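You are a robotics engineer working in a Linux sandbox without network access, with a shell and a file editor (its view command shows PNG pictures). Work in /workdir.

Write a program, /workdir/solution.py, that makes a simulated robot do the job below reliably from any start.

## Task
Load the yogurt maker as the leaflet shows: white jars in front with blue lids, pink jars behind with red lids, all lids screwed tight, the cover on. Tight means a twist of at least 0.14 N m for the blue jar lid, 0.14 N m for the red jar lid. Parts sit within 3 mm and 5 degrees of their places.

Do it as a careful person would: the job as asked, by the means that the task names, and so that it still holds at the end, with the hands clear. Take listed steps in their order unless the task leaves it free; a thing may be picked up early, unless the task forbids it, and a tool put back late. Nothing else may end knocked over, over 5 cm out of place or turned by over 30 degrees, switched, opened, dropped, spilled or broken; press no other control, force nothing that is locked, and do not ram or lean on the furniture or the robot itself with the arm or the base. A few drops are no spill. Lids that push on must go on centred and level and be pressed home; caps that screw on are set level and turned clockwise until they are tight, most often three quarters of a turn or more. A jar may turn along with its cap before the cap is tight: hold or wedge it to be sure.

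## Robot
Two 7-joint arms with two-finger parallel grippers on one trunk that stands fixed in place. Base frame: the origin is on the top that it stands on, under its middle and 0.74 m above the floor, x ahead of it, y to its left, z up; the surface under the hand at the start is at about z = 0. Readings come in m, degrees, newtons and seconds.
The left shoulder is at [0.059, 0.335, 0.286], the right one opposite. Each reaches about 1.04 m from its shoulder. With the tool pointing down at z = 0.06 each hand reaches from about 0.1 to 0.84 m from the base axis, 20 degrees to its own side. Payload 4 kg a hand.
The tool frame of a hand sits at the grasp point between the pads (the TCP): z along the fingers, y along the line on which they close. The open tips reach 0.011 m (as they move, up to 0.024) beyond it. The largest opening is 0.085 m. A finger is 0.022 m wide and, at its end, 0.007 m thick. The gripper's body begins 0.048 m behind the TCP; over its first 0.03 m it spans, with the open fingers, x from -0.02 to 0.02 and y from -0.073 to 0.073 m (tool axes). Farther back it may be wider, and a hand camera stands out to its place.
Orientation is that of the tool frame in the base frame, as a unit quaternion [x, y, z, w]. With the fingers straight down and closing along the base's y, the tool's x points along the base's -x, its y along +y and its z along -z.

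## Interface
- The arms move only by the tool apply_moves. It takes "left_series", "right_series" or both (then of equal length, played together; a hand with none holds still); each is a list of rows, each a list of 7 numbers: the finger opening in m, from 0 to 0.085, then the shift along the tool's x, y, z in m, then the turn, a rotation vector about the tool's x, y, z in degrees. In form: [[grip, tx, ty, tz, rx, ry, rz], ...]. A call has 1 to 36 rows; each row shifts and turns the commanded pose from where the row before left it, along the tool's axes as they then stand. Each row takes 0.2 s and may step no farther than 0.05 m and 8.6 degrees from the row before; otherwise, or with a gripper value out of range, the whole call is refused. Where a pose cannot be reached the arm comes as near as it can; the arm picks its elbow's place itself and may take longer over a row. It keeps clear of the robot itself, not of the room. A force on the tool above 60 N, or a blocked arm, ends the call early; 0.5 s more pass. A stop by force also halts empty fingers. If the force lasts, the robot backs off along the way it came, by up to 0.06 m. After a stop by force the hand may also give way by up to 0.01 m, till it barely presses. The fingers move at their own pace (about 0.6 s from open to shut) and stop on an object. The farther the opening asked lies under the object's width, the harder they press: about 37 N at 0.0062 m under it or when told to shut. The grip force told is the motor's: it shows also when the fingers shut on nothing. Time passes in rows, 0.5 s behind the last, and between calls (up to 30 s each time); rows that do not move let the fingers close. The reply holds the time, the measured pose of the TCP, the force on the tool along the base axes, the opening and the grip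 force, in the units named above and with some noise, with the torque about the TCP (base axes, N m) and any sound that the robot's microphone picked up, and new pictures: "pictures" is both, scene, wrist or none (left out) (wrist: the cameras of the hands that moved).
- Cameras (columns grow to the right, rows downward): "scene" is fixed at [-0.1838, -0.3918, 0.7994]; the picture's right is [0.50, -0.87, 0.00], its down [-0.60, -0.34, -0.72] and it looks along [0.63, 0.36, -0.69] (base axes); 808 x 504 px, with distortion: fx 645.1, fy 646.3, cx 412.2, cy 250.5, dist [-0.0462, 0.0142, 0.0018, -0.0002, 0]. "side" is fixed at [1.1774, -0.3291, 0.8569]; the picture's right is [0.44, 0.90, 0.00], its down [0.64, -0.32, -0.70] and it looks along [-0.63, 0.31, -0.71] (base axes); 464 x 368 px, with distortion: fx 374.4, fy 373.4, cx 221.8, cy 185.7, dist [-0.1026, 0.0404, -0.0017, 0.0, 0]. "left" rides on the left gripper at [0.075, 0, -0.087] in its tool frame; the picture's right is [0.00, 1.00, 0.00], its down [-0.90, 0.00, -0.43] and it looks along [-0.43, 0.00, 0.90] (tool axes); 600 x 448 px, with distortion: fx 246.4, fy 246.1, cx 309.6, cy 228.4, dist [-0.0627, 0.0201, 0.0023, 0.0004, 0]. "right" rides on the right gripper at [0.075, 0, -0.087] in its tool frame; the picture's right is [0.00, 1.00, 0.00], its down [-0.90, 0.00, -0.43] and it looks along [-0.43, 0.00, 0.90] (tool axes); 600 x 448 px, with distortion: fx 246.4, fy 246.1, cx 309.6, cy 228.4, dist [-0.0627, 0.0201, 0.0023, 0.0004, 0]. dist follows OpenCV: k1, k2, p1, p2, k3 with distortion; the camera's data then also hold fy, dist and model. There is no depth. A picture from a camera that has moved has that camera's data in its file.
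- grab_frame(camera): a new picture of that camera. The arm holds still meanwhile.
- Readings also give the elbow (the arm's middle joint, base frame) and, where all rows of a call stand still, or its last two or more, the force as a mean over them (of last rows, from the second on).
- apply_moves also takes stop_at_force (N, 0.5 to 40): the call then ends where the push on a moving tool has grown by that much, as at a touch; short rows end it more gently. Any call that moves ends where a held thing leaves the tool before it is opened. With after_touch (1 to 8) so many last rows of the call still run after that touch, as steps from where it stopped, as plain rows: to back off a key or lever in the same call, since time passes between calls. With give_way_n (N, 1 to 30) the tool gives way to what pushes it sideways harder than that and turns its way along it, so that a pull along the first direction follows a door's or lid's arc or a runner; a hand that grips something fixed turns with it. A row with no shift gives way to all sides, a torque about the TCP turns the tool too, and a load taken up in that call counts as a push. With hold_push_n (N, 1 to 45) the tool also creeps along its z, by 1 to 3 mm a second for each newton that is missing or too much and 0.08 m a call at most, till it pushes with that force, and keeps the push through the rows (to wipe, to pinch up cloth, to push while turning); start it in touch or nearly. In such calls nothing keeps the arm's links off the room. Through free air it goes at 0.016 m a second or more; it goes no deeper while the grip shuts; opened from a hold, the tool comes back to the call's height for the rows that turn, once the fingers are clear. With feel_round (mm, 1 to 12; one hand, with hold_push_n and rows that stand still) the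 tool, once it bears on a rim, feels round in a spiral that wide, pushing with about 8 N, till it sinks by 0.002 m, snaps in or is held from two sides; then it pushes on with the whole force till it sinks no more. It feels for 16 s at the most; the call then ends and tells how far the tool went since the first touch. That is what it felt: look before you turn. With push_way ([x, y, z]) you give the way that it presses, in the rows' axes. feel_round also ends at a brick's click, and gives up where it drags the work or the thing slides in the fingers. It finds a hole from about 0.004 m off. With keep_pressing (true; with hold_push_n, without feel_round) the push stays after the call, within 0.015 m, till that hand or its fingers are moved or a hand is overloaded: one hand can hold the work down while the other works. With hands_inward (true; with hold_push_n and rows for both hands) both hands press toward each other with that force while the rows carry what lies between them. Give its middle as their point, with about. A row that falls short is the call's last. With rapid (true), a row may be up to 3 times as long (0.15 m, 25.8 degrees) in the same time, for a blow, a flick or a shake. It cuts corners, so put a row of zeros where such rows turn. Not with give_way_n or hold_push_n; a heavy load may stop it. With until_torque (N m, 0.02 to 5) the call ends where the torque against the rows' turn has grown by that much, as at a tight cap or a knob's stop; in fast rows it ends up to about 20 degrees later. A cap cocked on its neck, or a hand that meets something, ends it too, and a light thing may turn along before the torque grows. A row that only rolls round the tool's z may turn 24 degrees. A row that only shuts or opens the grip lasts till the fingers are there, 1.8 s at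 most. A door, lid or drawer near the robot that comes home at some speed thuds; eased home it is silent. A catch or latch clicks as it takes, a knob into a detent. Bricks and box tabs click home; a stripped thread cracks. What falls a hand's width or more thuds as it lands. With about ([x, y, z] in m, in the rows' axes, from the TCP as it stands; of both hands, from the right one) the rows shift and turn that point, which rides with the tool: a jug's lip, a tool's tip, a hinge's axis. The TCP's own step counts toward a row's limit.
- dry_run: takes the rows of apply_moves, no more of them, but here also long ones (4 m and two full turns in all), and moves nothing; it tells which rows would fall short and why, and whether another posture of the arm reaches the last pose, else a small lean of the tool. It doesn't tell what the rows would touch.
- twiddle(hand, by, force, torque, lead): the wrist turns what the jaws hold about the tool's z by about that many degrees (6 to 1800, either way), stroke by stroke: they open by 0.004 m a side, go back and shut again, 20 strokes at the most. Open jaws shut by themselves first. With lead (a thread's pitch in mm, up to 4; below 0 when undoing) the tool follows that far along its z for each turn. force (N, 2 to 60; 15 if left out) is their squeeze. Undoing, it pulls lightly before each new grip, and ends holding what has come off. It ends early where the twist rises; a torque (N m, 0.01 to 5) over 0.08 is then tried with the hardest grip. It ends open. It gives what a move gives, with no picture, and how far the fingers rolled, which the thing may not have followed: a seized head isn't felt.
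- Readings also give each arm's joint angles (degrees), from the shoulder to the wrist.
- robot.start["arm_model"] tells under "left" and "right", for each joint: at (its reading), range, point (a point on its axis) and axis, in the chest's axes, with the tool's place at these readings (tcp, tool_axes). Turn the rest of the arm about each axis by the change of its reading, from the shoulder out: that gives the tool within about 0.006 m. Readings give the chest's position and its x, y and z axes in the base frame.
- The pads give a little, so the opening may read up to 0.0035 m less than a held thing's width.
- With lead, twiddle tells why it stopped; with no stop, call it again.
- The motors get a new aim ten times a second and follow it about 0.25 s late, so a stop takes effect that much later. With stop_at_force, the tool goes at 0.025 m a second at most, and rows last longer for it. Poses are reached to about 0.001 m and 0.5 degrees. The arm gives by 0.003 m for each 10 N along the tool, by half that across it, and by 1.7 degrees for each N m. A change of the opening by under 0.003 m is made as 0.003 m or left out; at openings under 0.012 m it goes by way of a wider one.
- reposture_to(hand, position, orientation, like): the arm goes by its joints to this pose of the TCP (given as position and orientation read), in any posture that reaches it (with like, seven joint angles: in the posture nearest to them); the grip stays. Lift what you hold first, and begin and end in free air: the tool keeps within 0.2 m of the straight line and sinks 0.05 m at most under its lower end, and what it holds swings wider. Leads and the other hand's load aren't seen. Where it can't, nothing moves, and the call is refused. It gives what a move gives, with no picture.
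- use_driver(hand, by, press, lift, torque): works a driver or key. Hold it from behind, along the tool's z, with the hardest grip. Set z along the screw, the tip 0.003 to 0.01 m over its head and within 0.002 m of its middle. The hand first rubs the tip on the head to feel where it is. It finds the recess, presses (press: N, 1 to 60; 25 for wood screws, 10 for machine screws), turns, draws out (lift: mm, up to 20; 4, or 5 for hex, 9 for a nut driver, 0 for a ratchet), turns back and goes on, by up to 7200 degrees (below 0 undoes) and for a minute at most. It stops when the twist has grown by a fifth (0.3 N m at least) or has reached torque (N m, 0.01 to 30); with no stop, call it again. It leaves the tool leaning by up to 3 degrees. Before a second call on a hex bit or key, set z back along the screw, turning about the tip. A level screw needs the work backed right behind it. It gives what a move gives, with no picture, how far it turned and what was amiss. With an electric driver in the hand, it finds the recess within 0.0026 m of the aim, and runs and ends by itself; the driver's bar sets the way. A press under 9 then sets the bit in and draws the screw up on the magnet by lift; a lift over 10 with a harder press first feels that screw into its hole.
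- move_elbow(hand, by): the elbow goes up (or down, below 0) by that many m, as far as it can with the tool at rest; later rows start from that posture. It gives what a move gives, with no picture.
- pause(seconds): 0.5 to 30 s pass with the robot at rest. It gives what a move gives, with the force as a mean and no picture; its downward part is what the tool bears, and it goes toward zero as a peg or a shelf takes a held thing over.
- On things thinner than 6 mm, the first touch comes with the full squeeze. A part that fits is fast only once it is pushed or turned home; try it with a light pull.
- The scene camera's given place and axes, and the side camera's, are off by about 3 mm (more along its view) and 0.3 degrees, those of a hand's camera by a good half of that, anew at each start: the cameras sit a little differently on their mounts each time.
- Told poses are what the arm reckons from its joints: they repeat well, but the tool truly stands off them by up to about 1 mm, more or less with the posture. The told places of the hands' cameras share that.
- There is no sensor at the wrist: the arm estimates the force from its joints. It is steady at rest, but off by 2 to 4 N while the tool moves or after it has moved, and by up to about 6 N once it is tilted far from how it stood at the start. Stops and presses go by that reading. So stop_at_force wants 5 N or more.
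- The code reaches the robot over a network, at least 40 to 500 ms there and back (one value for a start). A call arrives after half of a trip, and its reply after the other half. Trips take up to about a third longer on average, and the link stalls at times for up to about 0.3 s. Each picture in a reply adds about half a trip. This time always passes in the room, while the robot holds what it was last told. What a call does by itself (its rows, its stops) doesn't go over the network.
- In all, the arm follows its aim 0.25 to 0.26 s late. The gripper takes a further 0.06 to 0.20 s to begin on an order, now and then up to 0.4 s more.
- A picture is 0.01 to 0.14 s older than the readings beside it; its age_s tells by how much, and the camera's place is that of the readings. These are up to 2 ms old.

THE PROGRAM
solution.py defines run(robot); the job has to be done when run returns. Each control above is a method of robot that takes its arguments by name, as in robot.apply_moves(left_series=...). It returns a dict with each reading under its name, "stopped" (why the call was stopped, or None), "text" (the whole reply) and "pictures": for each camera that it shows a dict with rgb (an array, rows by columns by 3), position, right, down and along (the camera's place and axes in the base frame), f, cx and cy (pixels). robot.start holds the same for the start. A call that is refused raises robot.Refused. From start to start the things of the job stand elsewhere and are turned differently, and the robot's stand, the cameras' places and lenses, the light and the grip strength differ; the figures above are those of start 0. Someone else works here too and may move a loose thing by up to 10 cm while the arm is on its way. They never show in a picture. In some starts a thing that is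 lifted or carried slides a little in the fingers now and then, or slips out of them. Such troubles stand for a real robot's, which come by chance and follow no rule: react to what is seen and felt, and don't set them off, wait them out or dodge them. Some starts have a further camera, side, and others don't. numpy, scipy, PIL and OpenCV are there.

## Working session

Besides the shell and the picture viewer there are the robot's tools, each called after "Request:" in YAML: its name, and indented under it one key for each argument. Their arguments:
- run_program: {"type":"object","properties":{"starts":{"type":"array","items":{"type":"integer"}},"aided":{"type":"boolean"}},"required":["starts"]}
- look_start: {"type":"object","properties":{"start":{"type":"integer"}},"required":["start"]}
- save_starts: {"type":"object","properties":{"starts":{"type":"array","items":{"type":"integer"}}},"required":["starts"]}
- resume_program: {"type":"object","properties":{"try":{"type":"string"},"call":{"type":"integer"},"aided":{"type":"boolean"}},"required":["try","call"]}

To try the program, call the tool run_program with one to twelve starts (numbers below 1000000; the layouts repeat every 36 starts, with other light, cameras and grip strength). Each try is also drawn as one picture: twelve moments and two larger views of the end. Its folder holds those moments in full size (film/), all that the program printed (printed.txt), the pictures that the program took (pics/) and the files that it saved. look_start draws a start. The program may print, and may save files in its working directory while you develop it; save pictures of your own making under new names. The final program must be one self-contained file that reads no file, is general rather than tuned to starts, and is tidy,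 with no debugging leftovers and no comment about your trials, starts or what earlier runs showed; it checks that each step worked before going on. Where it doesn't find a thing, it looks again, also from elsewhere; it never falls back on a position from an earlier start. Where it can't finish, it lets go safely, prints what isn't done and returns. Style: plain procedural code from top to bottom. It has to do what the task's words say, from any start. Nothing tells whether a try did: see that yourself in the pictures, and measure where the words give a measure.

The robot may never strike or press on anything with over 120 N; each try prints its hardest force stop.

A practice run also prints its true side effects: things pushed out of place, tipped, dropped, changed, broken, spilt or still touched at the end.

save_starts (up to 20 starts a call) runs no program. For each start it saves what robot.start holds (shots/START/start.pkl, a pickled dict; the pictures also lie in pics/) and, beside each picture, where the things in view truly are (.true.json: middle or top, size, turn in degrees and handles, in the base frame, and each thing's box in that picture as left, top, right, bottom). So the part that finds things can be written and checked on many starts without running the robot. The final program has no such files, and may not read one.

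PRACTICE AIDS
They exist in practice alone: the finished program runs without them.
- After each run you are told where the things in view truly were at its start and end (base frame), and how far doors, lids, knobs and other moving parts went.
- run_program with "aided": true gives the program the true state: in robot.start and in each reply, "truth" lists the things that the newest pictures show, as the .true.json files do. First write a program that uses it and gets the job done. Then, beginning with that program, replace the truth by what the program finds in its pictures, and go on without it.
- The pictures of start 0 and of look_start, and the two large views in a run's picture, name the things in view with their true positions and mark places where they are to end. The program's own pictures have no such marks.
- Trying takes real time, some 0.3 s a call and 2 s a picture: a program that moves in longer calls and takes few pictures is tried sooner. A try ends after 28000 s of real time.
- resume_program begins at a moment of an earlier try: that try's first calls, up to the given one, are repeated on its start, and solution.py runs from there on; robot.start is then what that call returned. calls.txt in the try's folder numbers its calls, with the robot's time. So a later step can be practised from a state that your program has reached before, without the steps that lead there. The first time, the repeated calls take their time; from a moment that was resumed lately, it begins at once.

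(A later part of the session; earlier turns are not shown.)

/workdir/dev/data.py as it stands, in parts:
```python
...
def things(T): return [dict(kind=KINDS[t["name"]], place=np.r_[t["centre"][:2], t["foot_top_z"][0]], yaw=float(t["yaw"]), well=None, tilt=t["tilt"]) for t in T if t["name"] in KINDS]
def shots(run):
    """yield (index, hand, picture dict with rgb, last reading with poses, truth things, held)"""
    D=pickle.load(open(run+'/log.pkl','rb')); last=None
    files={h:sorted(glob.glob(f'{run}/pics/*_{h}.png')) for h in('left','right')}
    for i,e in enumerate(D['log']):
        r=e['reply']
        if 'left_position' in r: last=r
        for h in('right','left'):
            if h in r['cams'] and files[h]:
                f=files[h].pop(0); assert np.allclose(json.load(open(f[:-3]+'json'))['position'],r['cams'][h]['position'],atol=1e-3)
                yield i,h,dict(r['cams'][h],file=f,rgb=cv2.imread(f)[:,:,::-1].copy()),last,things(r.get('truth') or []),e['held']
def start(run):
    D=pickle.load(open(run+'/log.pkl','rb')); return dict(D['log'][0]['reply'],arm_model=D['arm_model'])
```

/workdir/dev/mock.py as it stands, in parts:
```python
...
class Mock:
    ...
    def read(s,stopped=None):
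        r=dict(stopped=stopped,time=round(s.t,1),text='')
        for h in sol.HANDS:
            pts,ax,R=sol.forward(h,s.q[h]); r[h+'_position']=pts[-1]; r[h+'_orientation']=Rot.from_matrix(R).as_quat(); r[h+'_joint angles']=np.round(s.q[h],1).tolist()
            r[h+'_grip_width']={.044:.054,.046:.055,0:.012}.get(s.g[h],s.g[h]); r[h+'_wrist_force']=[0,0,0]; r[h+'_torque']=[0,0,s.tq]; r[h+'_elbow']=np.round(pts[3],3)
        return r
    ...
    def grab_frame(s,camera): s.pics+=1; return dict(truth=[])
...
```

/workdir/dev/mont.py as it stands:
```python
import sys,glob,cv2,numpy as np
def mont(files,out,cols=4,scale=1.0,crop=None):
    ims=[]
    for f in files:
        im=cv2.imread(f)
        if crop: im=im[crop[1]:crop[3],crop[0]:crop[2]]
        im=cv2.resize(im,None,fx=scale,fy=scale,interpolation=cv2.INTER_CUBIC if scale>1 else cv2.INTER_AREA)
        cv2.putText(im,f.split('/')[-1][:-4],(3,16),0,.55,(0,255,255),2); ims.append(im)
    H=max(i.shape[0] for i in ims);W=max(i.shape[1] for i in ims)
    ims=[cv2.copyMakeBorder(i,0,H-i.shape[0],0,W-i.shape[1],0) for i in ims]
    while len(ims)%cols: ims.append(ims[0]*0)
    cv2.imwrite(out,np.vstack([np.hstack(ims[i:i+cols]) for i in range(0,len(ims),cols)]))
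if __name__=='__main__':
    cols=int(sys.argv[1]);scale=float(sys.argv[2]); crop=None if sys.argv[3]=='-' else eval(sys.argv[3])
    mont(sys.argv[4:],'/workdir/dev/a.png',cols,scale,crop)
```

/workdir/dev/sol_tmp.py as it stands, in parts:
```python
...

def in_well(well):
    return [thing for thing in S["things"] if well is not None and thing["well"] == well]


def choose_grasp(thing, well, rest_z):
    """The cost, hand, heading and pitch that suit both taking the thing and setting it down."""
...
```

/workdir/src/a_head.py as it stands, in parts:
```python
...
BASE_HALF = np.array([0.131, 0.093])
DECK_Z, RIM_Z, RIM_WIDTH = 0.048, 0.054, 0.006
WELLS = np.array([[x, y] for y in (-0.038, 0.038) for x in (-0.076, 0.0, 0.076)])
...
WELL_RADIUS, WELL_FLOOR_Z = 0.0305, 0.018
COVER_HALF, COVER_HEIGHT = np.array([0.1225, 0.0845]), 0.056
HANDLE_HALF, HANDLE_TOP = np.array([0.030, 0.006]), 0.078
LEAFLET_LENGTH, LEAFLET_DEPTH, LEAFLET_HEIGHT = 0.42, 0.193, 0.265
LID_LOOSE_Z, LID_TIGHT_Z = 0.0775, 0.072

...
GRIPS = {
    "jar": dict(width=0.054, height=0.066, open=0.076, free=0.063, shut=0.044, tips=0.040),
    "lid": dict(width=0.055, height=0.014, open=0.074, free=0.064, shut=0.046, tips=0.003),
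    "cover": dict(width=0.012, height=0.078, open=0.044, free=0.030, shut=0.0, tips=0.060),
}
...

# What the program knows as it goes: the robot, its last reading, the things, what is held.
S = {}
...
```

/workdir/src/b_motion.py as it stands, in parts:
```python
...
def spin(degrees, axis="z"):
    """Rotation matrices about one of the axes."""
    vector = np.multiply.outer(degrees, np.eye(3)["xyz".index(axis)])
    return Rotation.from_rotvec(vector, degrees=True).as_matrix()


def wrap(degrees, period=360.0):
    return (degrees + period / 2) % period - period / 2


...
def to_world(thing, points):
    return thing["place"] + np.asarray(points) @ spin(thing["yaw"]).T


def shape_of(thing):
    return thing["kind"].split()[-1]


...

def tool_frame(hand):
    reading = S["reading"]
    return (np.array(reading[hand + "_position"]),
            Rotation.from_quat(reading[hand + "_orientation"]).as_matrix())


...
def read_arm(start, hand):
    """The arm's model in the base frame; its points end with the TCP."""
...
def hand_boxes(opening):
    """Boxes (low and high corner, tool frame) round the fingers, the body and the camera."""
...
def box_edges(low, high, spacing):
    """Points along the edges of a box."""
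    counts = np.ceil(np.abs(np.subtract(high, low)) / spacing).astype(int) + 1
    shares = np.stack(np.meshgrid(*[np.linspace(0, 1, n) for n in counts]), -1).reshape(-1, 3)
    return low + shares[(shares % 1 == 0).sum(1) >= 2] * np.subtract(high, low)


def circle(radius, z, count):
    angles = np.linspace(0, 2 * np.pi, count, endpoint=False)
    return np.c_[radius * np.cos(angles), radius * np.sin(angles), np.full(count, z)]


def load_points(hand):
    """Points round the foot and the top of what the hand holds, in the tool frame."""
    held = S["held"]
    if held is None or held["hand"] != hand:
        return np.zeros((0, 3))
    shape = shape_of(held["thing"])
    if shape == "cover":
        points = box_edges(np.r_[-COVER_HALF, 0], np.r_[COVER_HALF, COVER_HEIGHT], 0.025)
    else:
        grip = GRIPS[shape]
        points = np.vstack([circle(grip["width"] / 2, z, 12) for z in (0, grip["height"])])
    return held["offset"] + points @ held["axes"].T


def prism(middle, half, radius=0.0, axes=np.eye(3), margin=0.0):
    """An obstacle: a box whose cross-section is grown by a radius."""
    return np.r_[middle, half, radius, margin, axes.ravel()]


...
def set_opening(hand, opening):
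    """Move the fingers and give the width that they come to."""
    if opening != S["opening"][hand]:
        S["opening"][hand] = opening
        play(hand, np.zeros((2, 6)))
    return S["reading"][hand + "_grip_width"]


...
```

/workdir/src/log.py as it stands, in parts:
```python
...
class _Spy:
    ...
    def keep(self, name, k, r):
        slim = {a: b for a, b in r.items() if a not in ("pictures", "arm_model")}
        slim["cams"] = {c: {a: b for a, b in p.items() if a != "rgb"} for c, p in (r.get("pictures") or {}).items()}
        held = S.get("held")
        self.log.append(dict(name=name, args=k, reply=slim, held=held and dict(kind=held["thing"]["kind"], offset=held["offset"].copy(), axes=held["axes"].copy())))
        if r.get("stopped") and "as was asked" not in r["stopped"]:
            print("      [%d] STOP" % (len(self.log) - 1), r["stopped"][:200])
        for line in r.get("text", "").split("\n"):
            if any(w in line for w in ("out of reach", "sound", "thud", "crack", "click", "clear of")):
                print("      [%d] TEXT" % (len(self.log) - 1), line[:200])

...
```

```bash
cd /workdir; cat > src/c_see.py <<'EOF'
# ---------------------------------------------------------------- pictures

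def ramp(values, zero, one):
    return np.clip((values - zero) / (one - zero), 0, 1)


def colour_maps(rgb):
    """For each of COLOURS, how well each pixel matches it, and a tone that steps at its edges.

    Colours are judged against the green top, which takes out the light and the colour cast.
    """
    red, green, blue = cv2.split(np.log(cv2.GaussianBlur(np.float32(rgb), (0, 0), 0.7) + 4))
    warm, cool = red - green, blue - green
    top = (warm < 0) & (cool < -0.12) & (green > np.log(50))
    warm, cool, light = (plane - (np.median(plane[top]) if top.mean() > 0.02 else usual)
                         for plane, usual in ((warm, -0.1), (cool, -0.26), (green, 4.9)))
    not_wood = ramp(cool, -0.1, -0.02)
    matches = [ramp(warm, 0.55, 0.85) * not_wood,
               ramp(cool - warm, 0.25, 0.45),
               ramp(warm, 0.2, 0.3) * ramp(warm, 0.75, 0.55) * ramp(cool, 0, 0.08),
               ramp(warm, 0.05, 0.1) * ramp(warm, 0.3, 0.22) * ramp(light, -0.4, -0.1) * not_wood,
               ramp(cool - warm, 0.05, 0.12),
               ramp(light, 0.35, 0.1)]
    tones = [warm / 3, (cool - warm) / 2, warm, warm + light / 3, cool, -np.exp(light) / 4]
    return np.float32(matches), np.float32(tones)


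def project(view, points):
    x, y, depth = np.moveaxis((points - view["position"]) @ view["axes"], -1, 0)
    x, y = (np.clip(value / np.maximum(depth, 1e-4), -2.5, 2.5) for value in (x, y))
    k1, k2, p1, p2, k3 = view["dist"]
    r2 = x * x + y * y
    scale = 1 + r2 * (k1 + r2 * (k2 + r2 * k3))
    return np.float32(np.stack([
        view["cx"] + view["f"] * (x * scale + 2 * p1 * x * y + p2 * (r2 + 2 * x * x)),
        view["cy"] + view["fy"] * (y * scale + 2 * p2 * x * y + p1 * (r2 + 2 * y * y))], -1))


def sample(plane, pixels):
    return cv2.remap(plane, pixels, None, cv2.INTER_LINEAR)


def blank_out(mask, view, points):
    """Clear the mask where a convex body, given by its points, covers the picture."""
    hull = cv2.convexHull(np.int32(project(view, points)))
    cv2.fillConvexPoly(mask, hull, 0)
    cv2.polylines(mask, [hull], True, 0, 5)


def mount(view):
    """Put the camera where it was told to be, corrected by what is known of its mount."""
    told, error = view["told"], S["mount"][view["hand"]]
    axes = np.transpose([told["right"], told["down"], told["along"]])
    view["position"] = told["position"] + axes @ error[:3]
    view["axes"] = axes @ Rotation.from_rotvec(error[3:]).as_matrix()


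def make_view(hand, picture):
    """A hand camera's picture with its colour maps and a mask of what the hand leaves free."""
    view = dict(picture, told=picture, hand=hand)
    view["matches"], view["tones"] = colour_maps(picture["rgb"])
    mount(view)
    view["free"] = np.pad(np.ones(np.subtract(view["rgb"].shape[:2], 8), np.float32), 4)
    position, axes = tool_frame(hand)
    for low, high in hand_boxes(S["reading"][hand + "_grip_width"])[:7]:
        blank_out(view["free"], view, position + box_edges(low, high, 0.01) @ axes.T)
    return view


def look(hand):
    return make_view(hand, S["robot"].grab_frame(camera=hand)["pictures"][hand])


# ---------------------------------------------------------------- outlines

def edge_rows(points, outward, low, high, colour):
    """Rows of an outline: a point, its outward way, the foot and top of its wall, its colour."""
    rest = np.tile([low, high, COLOURS.index(colour)], (len(points), 1))
    return np.c_[points, np.broadcast_to(outward, np.shape(points)), rest]


def round_outline(radius, low, high, colour, middle=(0, 0)):
    outward = circle(1, 0, 40)[:, :2]
    return edge_rows(middle + radius * outward, outward, low, high, colour)


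def box_outline(half, low, high, colour, count, sense=1):
    """The sides of a rectangle, with the colour inside it or, with sense -1, outside."""
    rows = []
    for outward in np.array([[1, 0], [0, 1], [-1, 0], [0, -1]]):
        along = np.abs(outward[::-1]) * half
        shares = np.linspace(-0.9, 0.9, max(4, int(count * along.sum() / half.max())))
        points = outward * half + np.outer(shares, along)
        rows.append(edge_rows(points, sense * outward, low, high, colour))
    return np.vstack(rows)


def outline(kind):
    """The edges by which a kind of thing is found."""
    colour = kind.split()[0]
    if kind.endswith("lid"):
        return round_outline(GRIPS["lid"]["width"] / 2, 0, GRIPS["lid"]["height"], colour)
    if kind.endswith("jar"):
        return round_outline(YOGURT_RADIUS, *YOGURT_Z, colour)
    if kind == "cover":
        return np.vstack([box_outline(HANDLE_HALF, COVER_HEIGHT, HANDLE_TOP, "blue", 14),
                          box_outline(COVER_HALF, 0, COVER_HEIGHT, "clear", 14)])
    if kind == "base":
        wells = [round_outline(WELL_RADIUS, DECK_Z, DECK_Z, "dark", middle)[::2]
                 for well, middle in enumerate(WELLS) if not in_well(well)]
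        return np.vstack([box_outline(BASE_HALF, DECK_Z, RIM_Z, "blue", 30), *wells,
                          box_outline(BASE_HALF - RIM_WIDTH, DECK_Z, RIM_Z, "dark", 30, -1)])
    rows, ends = [], LEAFLET_LENGTH / 2 * np.array([-1, 1])
    for share in (0, 0.25, 0.5, 0.75, 1):
        y, z = LEAFLET_DEPTH * (share - 0.5), LEAFLET_HEIGHT * share
        if share in (0, 1):
            points, outward = np.c_[np.linspace(*ends, 14)[1:-1], [y] * 12], [0, 4 * share - 2]
        else:
            points, outward = np.c_[np.repeat(ends, 4), [y] * 8], np.repeat([[-2, 0], [2, 0]], 4, 0)
        rows.append(edge_rows(points, outward, z, z, "white"))
    return np.vstack(rows)


def free_mask(view, thing):
    """Where neither the hand nor another jar or lid comes near the thing in the picture."""
    mask = view["free"].copy()
    for other in S["things"]:
        beneath = thing["well"] is not None and other["well"] == thing["well"]
        if other is not thing and shape_of(other) in ("jar", "lid") and not beneath:
            blank_out(mask, view, to_world(other, body_points(shape_of(other))))
    return mask


def find_edges(view, mask, thing, reach):
    """Seek the edge across each free point of the thing's outline.

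    Gives the points, how many pixels each edge moves as its point is shifted, and how many
    pixels away the edges were found (nan where there is none).
    """
    rows = outline(thing["kind"])
    points = to_world(thing, rows[:, :3] * [1, 1, 0])
    outward = (rows[:, 2:5] * [1, 1, 0]) @ spin(thing["yaw"]).T
    away = ((points - view["position"]) * outward).sum(1)
    points[:, 2] += np.where(away > 0, rows[:, 5], rows[:, 4])
    pixels = project(view, points)
    along, across = (project(view, points + 0.001 * way) - pixels
                     for way in (np.cross(outward, [0, 0, 1]), outward))
    normals = along[:, ::-1] * [1, -1] / (np.linalg.norm(along, axis=1, keepdims=True) + 1e-9)
    scale = 1000 * (normals * across).sum(1)
    normals, scale = normals * np.sign(scale)[:, None], np.abs(scale)
    rates = outward * scale[:, None]
    rates[:, 2] = scale * away / (view["position"][2] - points[:, 2])

    steps = np.arange(-60, 61) / 2
    lines = np.float32(pixels[:, None] + steps[:, None] * normals[:, None])
    tones = np.array([sample(tone, lines) for tone in view["tones"]])
    tones = tones[rows[:, 6].astype(int), np.arange(len(rows))]
    free = cv2.erode(sample(mask, lines), np.ones((1, 7))) > 0.9
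    drops = np.roll(tones, 3, 1) - np.roll(tones, -3, 1)
    near = free & (np.abs(steps) <= np.clip(reach * scale, 2.5, 27)[:, None])
    best = np.where(near, drops, -1).argmax(1)
    before, peak, after = np.take_along_axis(drops, best[:, None] + [-1, 0, 1], 1).T
    misses = steps[best] + (after - before) / (4 * np.maximum(2 * peak - before - after, 1e-6))
    misses[(peak < 0.05) | (peak < before) | (peak < after)] = np.nan
    seen = free[:, steps == 0].ravel()
    return points[seen], rates[seen], misses[seen]


def robust_step(rates, misses, doubts):
    """The change that explains most of the misses; doubts tell how large its parts may be."""
    found = np.isfinite(misses)
    rates, misses = rates[found] * doubts, misses[found]
    step = np.zeros(len(doubts))
    for spread in (16, 8, 4, 2, 1.2, 0.8, 0.8):
        weighted = rates.T / (1 + ((misses - rates @ step) / spread) ** 2) ** 2
        step = np.linalg.solve(weighted @ rates + np.eye(len(doubts)), weighted @ misses)
    return step * doubts


def fit(views, thing, doubt_z=0.0, calibrate=False):
    """Move the thing a little, till its outline lies on the edges in the views.

    With calibrate, the camera's mount is corrected along with it. Gives the share of the free
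    outline that lies on an edge, which is 0 if too little of it is free.
    """
    masks = [free_mask(view, thing) for view in views]
    doubts = np.r_[0.004, 0.004, doubt_z, 0.03 * (shape_of(thing) in ("base", "cover")),
                   calibrate * np.repeat([0.002, 0.003], 3)]
    for reach in (0.01, 0.005, 0.003, 0.002):
        all_rates, misses = [], []
        for view, mask in zip(views, masks):
            points, rates, missed = find_edges(view, mask, thing, reach)
            all_rates.append(np.c_[rates, np.cross(points - thing["place"], rates)[:, 2],
                                   -rates @ view["axes"],
                                   -np.cross(points - view["position"], rates) @ view["axes"]])
            misses.append(missed)
        misses = np.concatenate(misses)
        step = robust_step(np.vstack(all_rates), misses, doubts)
        thing["place"] = thing["place"] + step[:3]
        thing["yaw"] += np.degrees(step[3])
        S["mount"][views[0]["hand"]] += step[4:]
        for view in views:
            mount(view)
    return np.mean(np.abs(misses) < 1.5) if len(misses) >= 14 else 0.0


# ---------------------------------------------------------------- searching the top

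def layer(views, colour, z):
    """A map of how well the plane at this height matches the colour; close views count most."""
    points = np.dstack([*GRID, np.full(GRID[0].shape, z)])
    total, weight = 0, 0.05
    for view in views:
        pixels = project(view, points)
        distance = np.linalg.norm(points - view["position"], axis=2)
        seen = sample(view["free"], pixels) * (view["position"][2] - z) / distance ** 3
        total, weight = total + seen * sample(view["matches"][colour], pixels), weight + seen
    return np.float32(total / weight)


def votes(views, kind):
    """Maps of how well the outline fits at each place, and of the yaw at which it fits best."""
    rows = outline(kind)
    if kind == "base":
        rows = rows[rows[:, 6] == COLOURS.index("blue")]
    layers = {key: layer(views, int(key[1]), key[0]) for key in set(map(tuple, rows[:, 5:]))}
    yaws = np.arange(0, {"base": 180, "cover": 180, "leaflet": 360}.get(kind, 1), 3)
    size = int(np.linalg.norm(rows[:, :2], axis=1).max() / CELL) + 6
    scores = np.zeros((len(yaws), *GRID[0].shape), np.float32)
    for score, turn in zip(scores, spin(yaws)[:, :2, :2]):
        for key, plane in layers.items():
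            own = rows[(rows[:, 5:] == key).all(1)]
            kernel = np.zeros((2 * size + 1, 2 * size + 1), np.float32)
            for out, sign in ((-0.003, 1), (0.007, -1)):
                cells = (own[:, :2] + out * own[:, 2:4]) @ turn.T / CELL + size
                np.add.at(kernel, tuple(np.rint(cells).astype(int).T), sign / len(rows))
            score += cv2.filter2D(plane, -1, kernel, borderType=cv2.BORDER_CONSTANT)
    return scores.max(0), yaws[scores.argmax(0)]
EOF
python3 - <<'EOF'
p='/workdir/src/a_head.py'; s=open(p).read()
s=s.replace("LID_LOOSE_Z,","YOGURT_RADIUS, YOGURT_Z = 0.024, (0.004, 0.047)\nLID_LOOSE_Z,")
s=s.replace("# What the program knows",'''# The colours of the parts, and the stretch of the top that is searched for them.
COLOURS = ("red", "blue", "pink", "white", "clear", "dark")
CELL = 0.003
GRID = np.mgrid[-0.1:1.15:CELL, -0.8:0.55:CELL]

# What the program knows''')
open(p,'w').write(s)
p='/workdir/src/b_motion.py'; s=open(p).read()
a=s.index('def load_points'); b=s.index('def prism(')
s=s[:a]+'''def body_points(shape):
    """Points round the foot and the top of a jar, a lid or the cover."""
    if shape == "cover":
        return box_edges(np.r_[-COVER_HALF, 0], np.r_[COVER_HALF, COVER_HEIGHT], 0.025)
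    grip = GRIPS[shape]
    return np.vstack([circle(grip["width"] / 2, z, 16) for z in (0, grip["height"])])


def load_points(hand):
    """Points round what the hand holds, in the tool frame, allowing for it to slide down."""
    held = S["held"]
    if held is None or held["hand"] != hand:
        return np.zeros((0, 3))
    points = body_points(shape_of(held["thing"]))
    points[points[:, 2] == 0, 2] = -0.01
    return held["offset"] + points @ held["axes"].T


'''+s[b:]
s=s.replace('''def tool_frame(hand):''','''def in_well(well):
    return [thing for thing in S["things"] if well is not None and thing["well"] == well]


def tool_frame(hand):''')
open(p,'w').write(s)
EOF
cat > dev/vis.py <<'EOF'
import sys; sys.path.insert(0,'/workdir/dev')
from data import *
import types,time
s=types.ModuleType('s')
exec(compile(''.join(open('/workdir/src/'+f).read() for f in ['a_head.py','b_motion.py','c_see.py']+[f for f in ['c_survey.py'] if os.path.exists('/workdir/src/'+f)]),'all','exec'),s.__dict__)
S=s.S
np.set_printoptions(precision=2,suppress=True,linewidth=200)
def begin(run):
    st=start(run); S.clear()
    S.update(reading=st,things=[],held=None,leaflet=None,base=None,arms={h:s.read_arm(st,h) for h in s.HANDS},mount={h:np.zeros(6) for h in s.HANDS},opening={h:.085 for h in s.HANDS})
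    return things(st['truth'])
def views(run,upto=999):
    out=[]
    for n,(i,h,p,last,T,held) in enumerate(shots(run)):
        if n>=upto: break
        S['reading']=last; v=s.make_view(h,p); v.update(i=i,T=T,held=held,last=last); out.append(v)
    return out
EOF
cat > dev/t2.py <<'EOF'
from vis import *
import mont
run='runs/015_start29'; begin(run); V=views(run)
ims=[]
for v in [V[k] for k in (0,10,16,24,30,-2)]:
    im=v['rgb'].copy(); im[v['free']==0]=im[v['free']==0]//2+np.uint8([60,0,60]); ims.append(im)
cv2.imwrite('dev/a.png',np.vstack([np.hstack(ims[:3]),np.hstack(ims[3:])])[:,:,::-1])
for run in sorted(glob.glob('runs/020_*')+glob.glob('runs/015_*')):
    T=begin(run); V=views(run,8); t=time.time(); out=run[9:]
    for kind in ('leaflet','base','cover','red lid','blue lid','pink jar','white jar'):
        sc,yaw=s.votes(V,kind); own=[t for t in T if t['kind']==kind]; res=[]
        if kind not in('leaflet','base','cover'):
            for o in T:
                if o['kind'] in('base','leaflet','cover'):
                    half={'base':s.BASE_HALF,'cover':s.COVER_HALF,'leaflet':np.array([.21,.0965])}[o['kind']]
                    loc=(np.dstack(s.GRID)-o['place'][:2])@s.spin(o['yaw'])[:2,:2]; sc[(np.abs(loc)<half+.015).all(2)]=0
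        for n in range(len(own)+1):
            i,j=np.unravel_index(sc.argmax(),sc.shape); p=s.GRID[:,i,j]; o=min(own,key=lambda t:np.linalg.norm(t['place'][:2]-p))
            res.append((sc[i,j],np.linalg.norm(o['place'][:2]-p)*1000,s.wrap(yaw[i,j]-o['yaw'],360 if kind=='leaflet' else 180)))
            sc[np.hypot(s.GRID[0]-p[0],s.GRID[1]-p[1])<.05]=0
        res=np.array(res)
        out+=' | %s %.2f/%.2f e%.0f'%(kind[:1]+kind.split()[-1][:1],res[-2,0],res[-1,0],res[:-1,1].max())+(' y%.0f'%res[0,2] if len(own)==1 else '')
    print(out,'%.0fs'%(time.time()-t),flush=True)
EOF
python3 dev/t2.py
```

```text
start2 | ll 0.48/0.46 e7 y-5 | bb 0.59/0.30 e1 y1 | cc 0.69/0.24 e4 y0 | rl 0.59/0.09 e2 | bl 0.81/0.06 e3 | pj 0.72/0.28 e2 | wj 0.64/0.44 e4 5s
start29 | ll 0.48/0.44 e10 y0 | bb 0.64/0.33 e1 y1 | cc 0.90/0.31 e2 y0 | rl 0.53/0.06 e2 | bl 0.82/0.17 e5 | pj 0.78/0.46 e2 | wj 0.68/0.44 e2 5s
start35 | ll 0.50/0.42 e531 y-141 | bb 0.55/0.31 e1 y0 | cc 0.55/0.22 e3 y0 | rl 0.67/0.14 e1 | bl 0.72/0.10 e3 | pj 0.55/0.16 e4 | wj 0.61/0.45 e3 5s
start8 | ll 0.52/0.47 e36 y1 | bb 0.66/0.34 e2 y1 | cc 0.57/0.23 e6 y-3 | rl 0.80/0.08 e4 | bl 0.78/0.36 e5 | pj 0.74/0.39 e2 | wj 0.72/0.44 e2 5s
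start1 | ll 0.52/0.44 e36 y0 | bb 0.66/0.34 e1 y-1 | cc 0.59/0.24 e7 y0 | rl 0.74/0.07 e6 | bl 0.76/0.12 e5 | pj 0.70/0.17 e2 | wj 0.74/0.45 e1 5s
start10 | ll 0.43/0.42 e16 y-4 | bb 0.66/0.37 e1 y1 | cc 0.65/0.23 e5 y1 | rl 0.71/0.06 e6 | bl 0.75/0.14 e4 | pj 0.63/0.38 e3 | wj 0.57/0.45 e6 5s
start14 | ll 0.48/0.47 e14 y2 | bb 0.71/0.34 e1 y-1 | cc 0.68/0.24 e1 y1 | rl 0.86/0.12 e4 | bl 0.84/0.09 e2 | pj 0.66/0.28 e3 | wj 0.63/0.44 e3 5s
start17 | ll 0.60/0.44 e4 y-2 | bb 0.56/0.28 e2 y1 | cc 0.78/0.27 e1 y-1 | rl 0.55/0.14 e4 | bl 0.73/0.21 e5 | pj 0.50/0.41 e5 | wj 0.72/0.56 e4 5s
start20 | ll 0.49/0.48 e7 y-3 | bb 0.72/0.36 e2 y1 | cc 0.57/0.23 e6 y1 | rl 0.75/0.11 e4 | bl 0.82/0.09 e5 | pj 0.65/0.19 e4 | wj 0.71/0.42 e3 5s
start23 | ll 0.51/0.44 e12 y-3 | bb 0.55/0.28 e2 y0 | cc 0.61/0.22 e3 y0 | rl 0.74/0.11 e3 | bl 0.79/0.08 e3 | pj 0.72/0.24 e4 | wj 0.57/0.49 e3 5s
start26 | ll 0.50/0.48 e5 y-1 | bb 0.73/0.40 e2 y1 | cc 0.57/0.23 e0 y-2 | rl 0.80/0.08 e1 | bl 0.74/0.20 e2 | pj 0.65/0.50 e5 | wj 0.68/0.41 e4 5s
start30 | ll 0.56/0.44 e4 y1 | bb 0.76/0.38 e2 y0 | cc 0.76/0.36 e4 y-1 | rl 0.79/0.08 e5 | bl 0.80/0.13 e6 | pj 0.72/0.33 e1 | wj 0.70/0.50 e3 5s
start32 | ll 0.53/0.48 e6 y1 | bb 0.69/0.35 e2 y0 | cc 0.75/0.31 e4 y0 | rl 0.47/0.06 e4 | bl 0.59/0.11 e4 | pj 0.61/0.35 e3 | wj 0.76/0.45 e2 6s
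start4 | ll 0.51/0.50 e131 y4 | bb 0.52/0.32 e1 y-1 | cc 0.61/0.25 e1 y0 | rl 0.74/0.16 e3 | bl 0.79/0.08 e2 | pj 0.67/0.19 e2 | wj 0.56/0.45 e3 6s
start7 | ll 0.51/0.45 e38 y0 | bb 0.65/0.34 e2 y-1 | cc 0.61/0.26 e6 y1 | rl 0.84/0.15 e4 | bl 0.79/0.18 e4 | pj 0.66/0.33 e3 | wj 0.65/0.43 e3 6s
start71 | ll 0.44/0.43 e503 y-132 | bb 0.60/0.33 e2 y0 | cc 0.58/0.30 e2 y0 | rl 0.75/0.11 e4 | bl 0.76/0.25 e3 | pj 0.42/0.25 e3 | wj 0.42/0.40 e883 6s
```

View /workdir/dev/a.png

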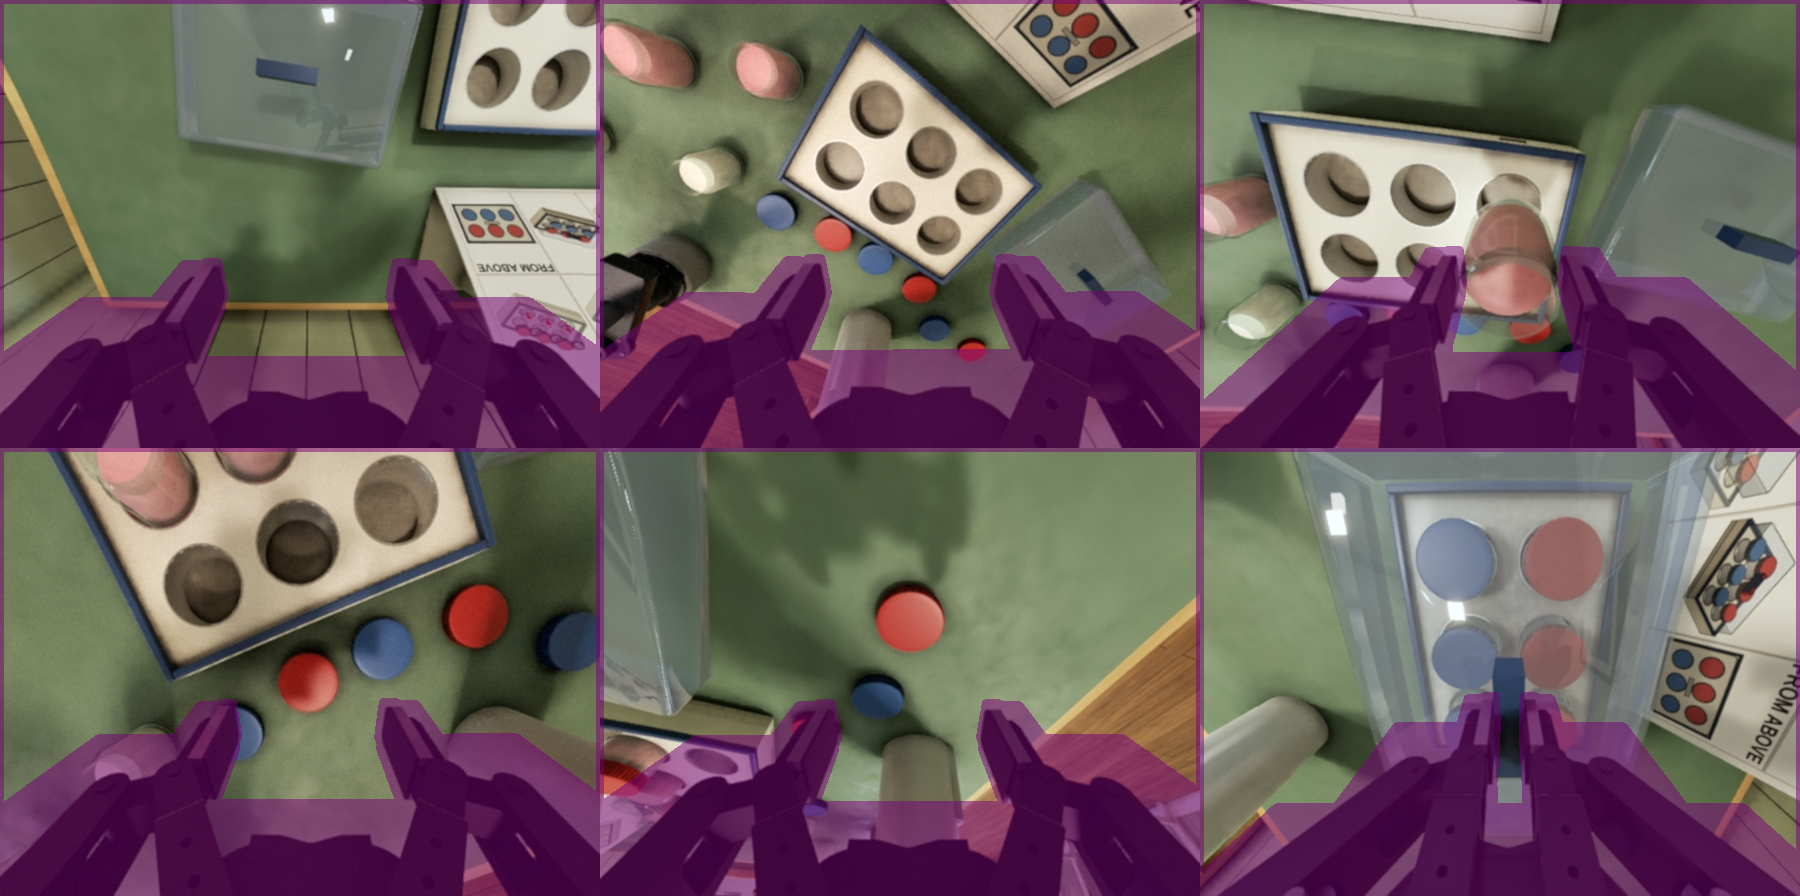

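```bash
cd /workdir; cat > dev/t3.py <<'EOF'
from vis import *
rows=[]
for run in ('runs/020_start71','runs/020_start10'):
    T=begin(run); V=views(run,8); ims=[]
    L=[t for t in T if t['kind']=='leaflet'][0]; o=s.outline('leaflet')
    for v in V:
        im=v['rgb'].copy(); P=s.to_world(L,o[:,[0,1,4]])
        for u in s.project(v,P): cv2.circle(im,tuple(np.int32(u).tolist()),3,(255,0,255),-1)
        m=np.uint8(np.dstack([v['matches'][3],v['matches'][3]*.8+v['matches'][2]*.2,v['matches'][3]+v['matches'][2]]).clip(0,1)*255)
        ims.append(cv2.resize(np.vstack([im[:370],m[:370]]),None,fx=.4,fy=.4,interpolation=cv2.INTER_AREA))
    rows.append(np.hstack(ims))
    ls=[np.uint8(s.layer(V,3,z)[::-1,::-1]*255) for z in(0,.047,.13,.265)]
    r=np.dstack([np.hstack(ls)]*3); rows.append(cv2.copyMakeBorder(r,0,0,0,rows[-1].shape[1]-r.shape[1],0))
cv2.imwrite('dev/a.png',np.vstack(rows)[:,:,::-1])
EOF
python3 dev/t3.py
```

```text
(no output)
```

View /workdir/dev/a.png

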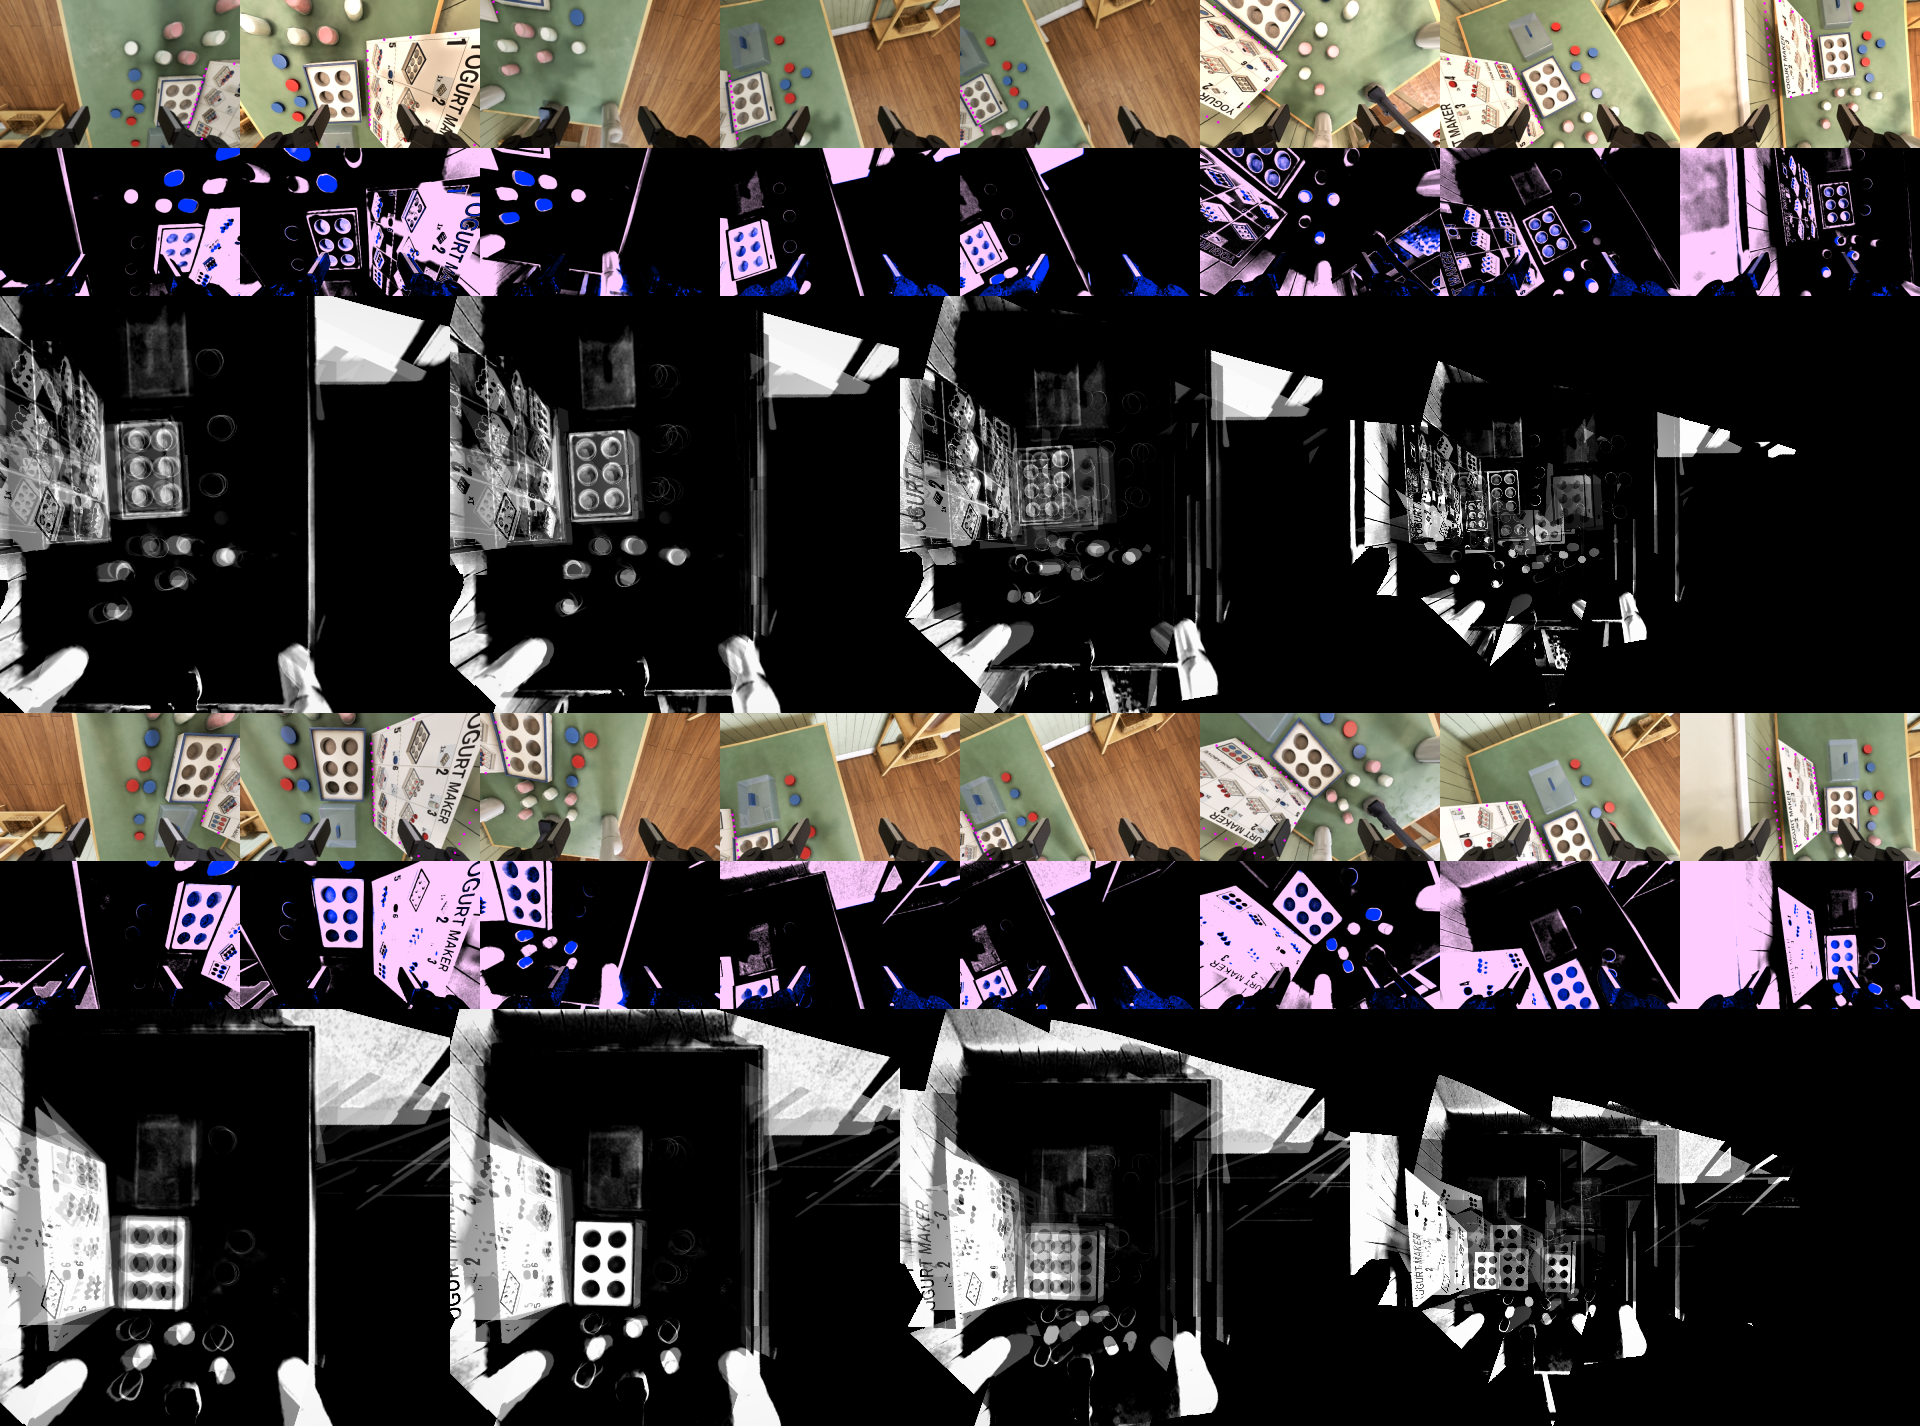

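```bash
cd /workdir; cat > dev/t1.py <<'EOF'
from vis import *
KS=(0,.5,.7,.85)
acc={}; prof={}
for run in sorted(glob.glob('runs/020_*')+glob.glob('runs/015_*')):
    T=begin(run)
    for v in views(run,15):
        x=cv2.GaussianBlur(v['rgb'].astype(np.float32),(0,0),.7); P0=np.log(x+4)
        tab=(P0[...,0]<P0[...,1])&(P0[...,2]-P0[...,1]<-.12)&(x[...,1]>50)
        F=[]
        for k in KS:
            L=np.log((x+4)/(1-k*x/255)); f=np.dstack([L[...,0]-L[...,1],L[...,2]-L[...,1],L[...,1]]); F.append(f-np.median(f[tab],0))
        def add(n,P):
            uv=s.project(v,P)
            if 5<uv[0]<595 and 5<uv[1]<255:
                a,b=uv.round().astype(int); acc.setdefault(n,[]).append([f[b,a] for f in F])
        for t in v['T']:
            k=t['kind']; P=t['place']; d=v['position']-P; d[2]=0; d/=np.linalg.norm(d)
            if 'lid' in k: add(k,P+[0,0,.014]); add('table',P+d*.04)
            if 'jar' in k: add(k,P+[0,0,.047]); add(k+' side',P+d*.02+[0,0,.02])
            if k=='base': add('deck',P+[0,0,.048]); add('rim',s.to_world(t,[0,.09,.054]))
            if k=='cover': add('cover',s.to_world(t,[.08,0,.056]))
        L=[t for t in T if t['kind']=='leaflet'][0]
        loc=(v['position']-L['place'])@s.spin(L['yaw'])
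        ys=np.arange(-.13,.13,.002); w=v['matches'][3]+v['matches'][2]
        for name,z in(('top',.265),('foot',0)):
            uv=s.project(v,s.to_world(L,np.stack(np.broadcast_arrays(np.array([-.2,-.19,0,.19,.2])[:,None],ys[None],z),-1)))
            fr=s.sample(v['free'],uv); g=s.sample(F[2][...,2].copy(),uv)
            prof.setdefault((name,loc[1]>-.05),[]).append(np.nan_to_num(np.where(fr[:,1:]*fr[:,:-1]>.9,np.diff(g,axis=1),0)).sum(0))
for i,k in enumerate(KS):
    print('k',k)
    for n in('table','white jar','white jar side','deck','pink jar','pink jar side','cover','rim','red lid','blue lid'):
        q=np.percentile(np.array(acc[n])[:,i],[3,15,50,85,97],axis=0); print('  %-14s'%n,'a',q[:,0],'b',q[:,1],'l',q[:,2])
for k,p in prof.items():
    p=np.sum(p,0); print(k,'rise',ys[p.argmax()]+.001,'%.0f'%p.max(),'fall',ys[p.argmin()]+.001,'%.0f'%p.min())
EOF
python3 dev/t1.py
```

```text
k 0
  table          a [-0.03 -0.01  0.01  0.04  0.11] b [-0.07 -0.02  0.01  0.04  0.29] l [-0.67 -0.27 -0.07  0.03  0.13]
  white jar      a [0.04 0.1  0.13 0.16 0.17] b [0.15 0.18 0.21 0.24 0.28] l [0.36 0.46 0.56 0.67 0.74]
  white jar side a [0.09 0.11 0.12 0.14 0.17] b [-0.01  0.01  0.06  0.11  0.18] l [-0.2  -0.07  0.06  0.26  0.41]
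  deck           a [0.05 0.12 0.15 0.17 0.18] b [0.15 0.16 0.19 0.22 0.25] l [0.32 0.41 0.52 0.62 0.73]
  pink jar       a [0.16 0.28 0.36 0.42 0.49] b [0.19 0.22 0.25 0.27 0.29] l [-0.    0.17  0.33  0.42  0.5 ]
  pink jar side  a [0.32 0.38 0.43 0.47 0.5 ] b [0.08 0.1  0.14 0.18 0.23] l [-0.58 -0.48 -0.31 -0.11  0.23]
  cover          a [0.02 0.03 0.05 0.07 0.08] b [0.18 0.2  0.24 0.28 0.3 ] l [-0.2  -0.13 -0.06  0.06  0.1 ]
  rim            a [-0.11 -0.09 -0.05  0.03  0.12] b [0.21 0.36 0.49 0.56 0.6 ] l [-0.94 -0.82 -0.6  -0.29 -0.02]
  red lid        a [0.53 0.79 1.33 1.46 1.56] b [0.06 0.09 0.13 0.18 0.21] l [-1.23 -0.97 -0.8  -0.2   0.1 ]
  blue lid       a [-0.31 -0.28 -0.2  -0.04  0.05] b [0.41 0.5  0.63 0.69 0.72] l [-0.63 -0.37 -0.2   0.02  0.27]
k 0.5
  table          a [-0.03 -0.01  0.02  0.05  0.14] b [-0.04 -0.01  0.02  0.06  0.38] l [-0.82 -0.35 -0.1   0.05  0.19]
  white jar      a [0.06 0.14 0.18 0.22 0.25] b [0.18 0.21 0.25 0.29 0.39] l [0.6  0.71 0.87 1.01 1.12]
  white jar side a [0.12 0.14 0.17 0.19 0.24] b [-0.01  0.02  0.06  0.13  0.2 ] l [-0.26 -0.1   0.08  0.37  0.59]
  deck           a [0.07 0.19 0.22 0.24 0.26] b [0.17 0.19 0.22 0.25 0.31] l [0.48 0.65 0.8  0.92 1.04]
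  pink jar       a [0.26 0.45 0.56 0.65 0.73] b [0.25 0.3  0.33 0.35 0.36] l [-0.    0.25  0.49  0.61  0.74]
  pink jar side  a [0.42 0.51 0.57 0.61 0.64] b [0.12 0.16 0.2  0.24 0.3 ] l [-0.74 -0.61 -0.41 -0.13  0.32]
  cover          a [0.02 0.05 0.07 0.08 0.11] b [0.23 0.25 0.32 0.37 0.38] l [-0.26 -0.17 -0.08  0.08  0.14]
  rim            a [-0.11 -0.09 -0.04  0.05  0.17] b [0.28 0.44 0.61 0.7  0.74] l [-1.13 -1.01 -0.74 -0.37 -0.03]
  red lid        a [0.82 1.16 1.73 1.88 1.97] b [0.12 0.15 0.19 0.24 0.26] l [-1.45 -1.17 -0.98 -0.26  0.14]
  blue lid       a [-0.35 -0.32 -0.23 -0.05  0.06] b [0.57 0.68 0.84 0.9  0.93] l [-0.8  -0.48 -0.27  0.03  0.38]
k 0.7
  table          a [-0.03 -0.01  0.03  0.06  0.16] b [-0.03 -0.01  0.02  0.07  0.44] l [-0.9  -0.4  -0.12  0.06  0.23]
  white jar      a [0.08 0.16 0.23 0.29 0.32] b [0.18 0.21 0.25 0.31 0.47] l [0.76 0.93 1.13 1.3  1.45]
  white jar side a [0.14 0.17 0.19 0.23 0.29] b [-0.01  0.02  0.07  0.13  0.2 ] l [-0.31 -0.11  0.09  0.44  0.73]
  deck           a [0.09 0.23 0.27 0.31 0.35] b [0.16 0.18 0.21 0.25 0.36] l [0.6  0.84 1.03 1.19 1.32]
  pink jar       a [0.36 0.59 0.73 0.85 0.95] b [0.29 0.33 0.37 0.39 0.41] l [-0.    0.31  0.6   0.74  0.97]
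  pink jar side  a [0.47 0.58 0.65 0.71 0.76] b [0.15 0.19 0.23 0.27 0.35] l [-0.84 -0.69 -0.46 -0.15  0.39]
  cover          a [0.03 0.06 0.08 0.1  0.13] b [0.26 0.28 0.36 0.42 0.44] l [-0.3  -0.2  -0.09  0.09  0.16]
  rim            a [-0.1  -0.08 -0.03  0.06  0.19] b [0.32 0.49 0.69 0.78 0.82] l [-1.27 -1.12 -0.82 -0.42 -0.04]
  red lid        a [1.04 1.44 1.97 2.16 2.3 ] b [0.15 0.19 0.23 0.27 0.3 ] l [-1.58 -1.29 -1.08 -0.3   0.16]
  blue lid       a [-0.37 -0.33 -0.25 -0.05  0.06] b [0.68 0.8  0.95 1.04 1.12] l [-0.88 -0.54 -0.3   0.03  0.46]
k 0.85
  table          a [-0.03 -0.    0.03  0.07  0.18] b [-0.02  0.    0.03  0.08  0.49] l [-0.96 -0.44 -0.13  0.06  0.26]
  white jar      a [0.1  0.18 0.29 0.38 0.47] b [0.11 0.16 0.22 0.3  0.54] l [0.96 1.22 1.49 1.77 1.96]
  white jar side a [0.16 0.18 0.22 0.26 0.33] b [-0.    0.03  0.07  0.13  0.2 ] l [-0.35 -0.13  0.11  0.51  0.91]
  deck           a [0.11 0.27 0.34 0.44 0.53] b [0.09 0.14 0.19 0.23 0.43] l [0.75 1.08 1.32 1.56 1.76]
  pink jar       a [0.52 0.8  0.99 1.16 1.29] b [0.32 0.37 0.41 0.44 0.47] l [-0.    0.38  0.71  0.9   1.37]
  pink jar side  a [0.52 0.64 0.73 0.82 0.91] b [0.18 0.22 0.26 0.32 0.4 ] l [-0.94 -0.77 -0.5  -0.16  0.45]
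  cover          a [0.03 0.07 0.09 0.11 0.14] b [0.28 0.31 0.41 0.47 0.51] l [-0.34 -0.23 -0.11  0.1   0.19]
  rim            a [-0.09 -0.07 -0.02  0.07  0.21] b [0.36 0.54 0.75 0.85 0.91] l [-1.43 -1.21 -0.89 -0.47 -0.04]
  red lid        a [1.33 1.74 2.24 2.46 2.77] b [0.18 0.23 0.27 0.32 0.36] l [-1.72 -1.41 -1.16 -0.34  0.19]
  blue lid       a [-0.38 -0.35 -0.26 -0.06  0.06] b [0.81 0.91 1.07 1.19 1.34] l [-0.98 -0.61 -0.34  0.04  0.54]
('top', np.False_) rise 0.04300000000000015 12 fall 0.05500000000000016 -24
('foot', np.False_) rise -0.09499999999999997 227 fall -0.10299999999999998 -41
('top', np.True_) rise 0.03500000000000014 9 fall 0.05700000000000016 -24
('foot', np.True_) rise -0.09699999999999998 19 fall 0.12700000000000022 -6
```

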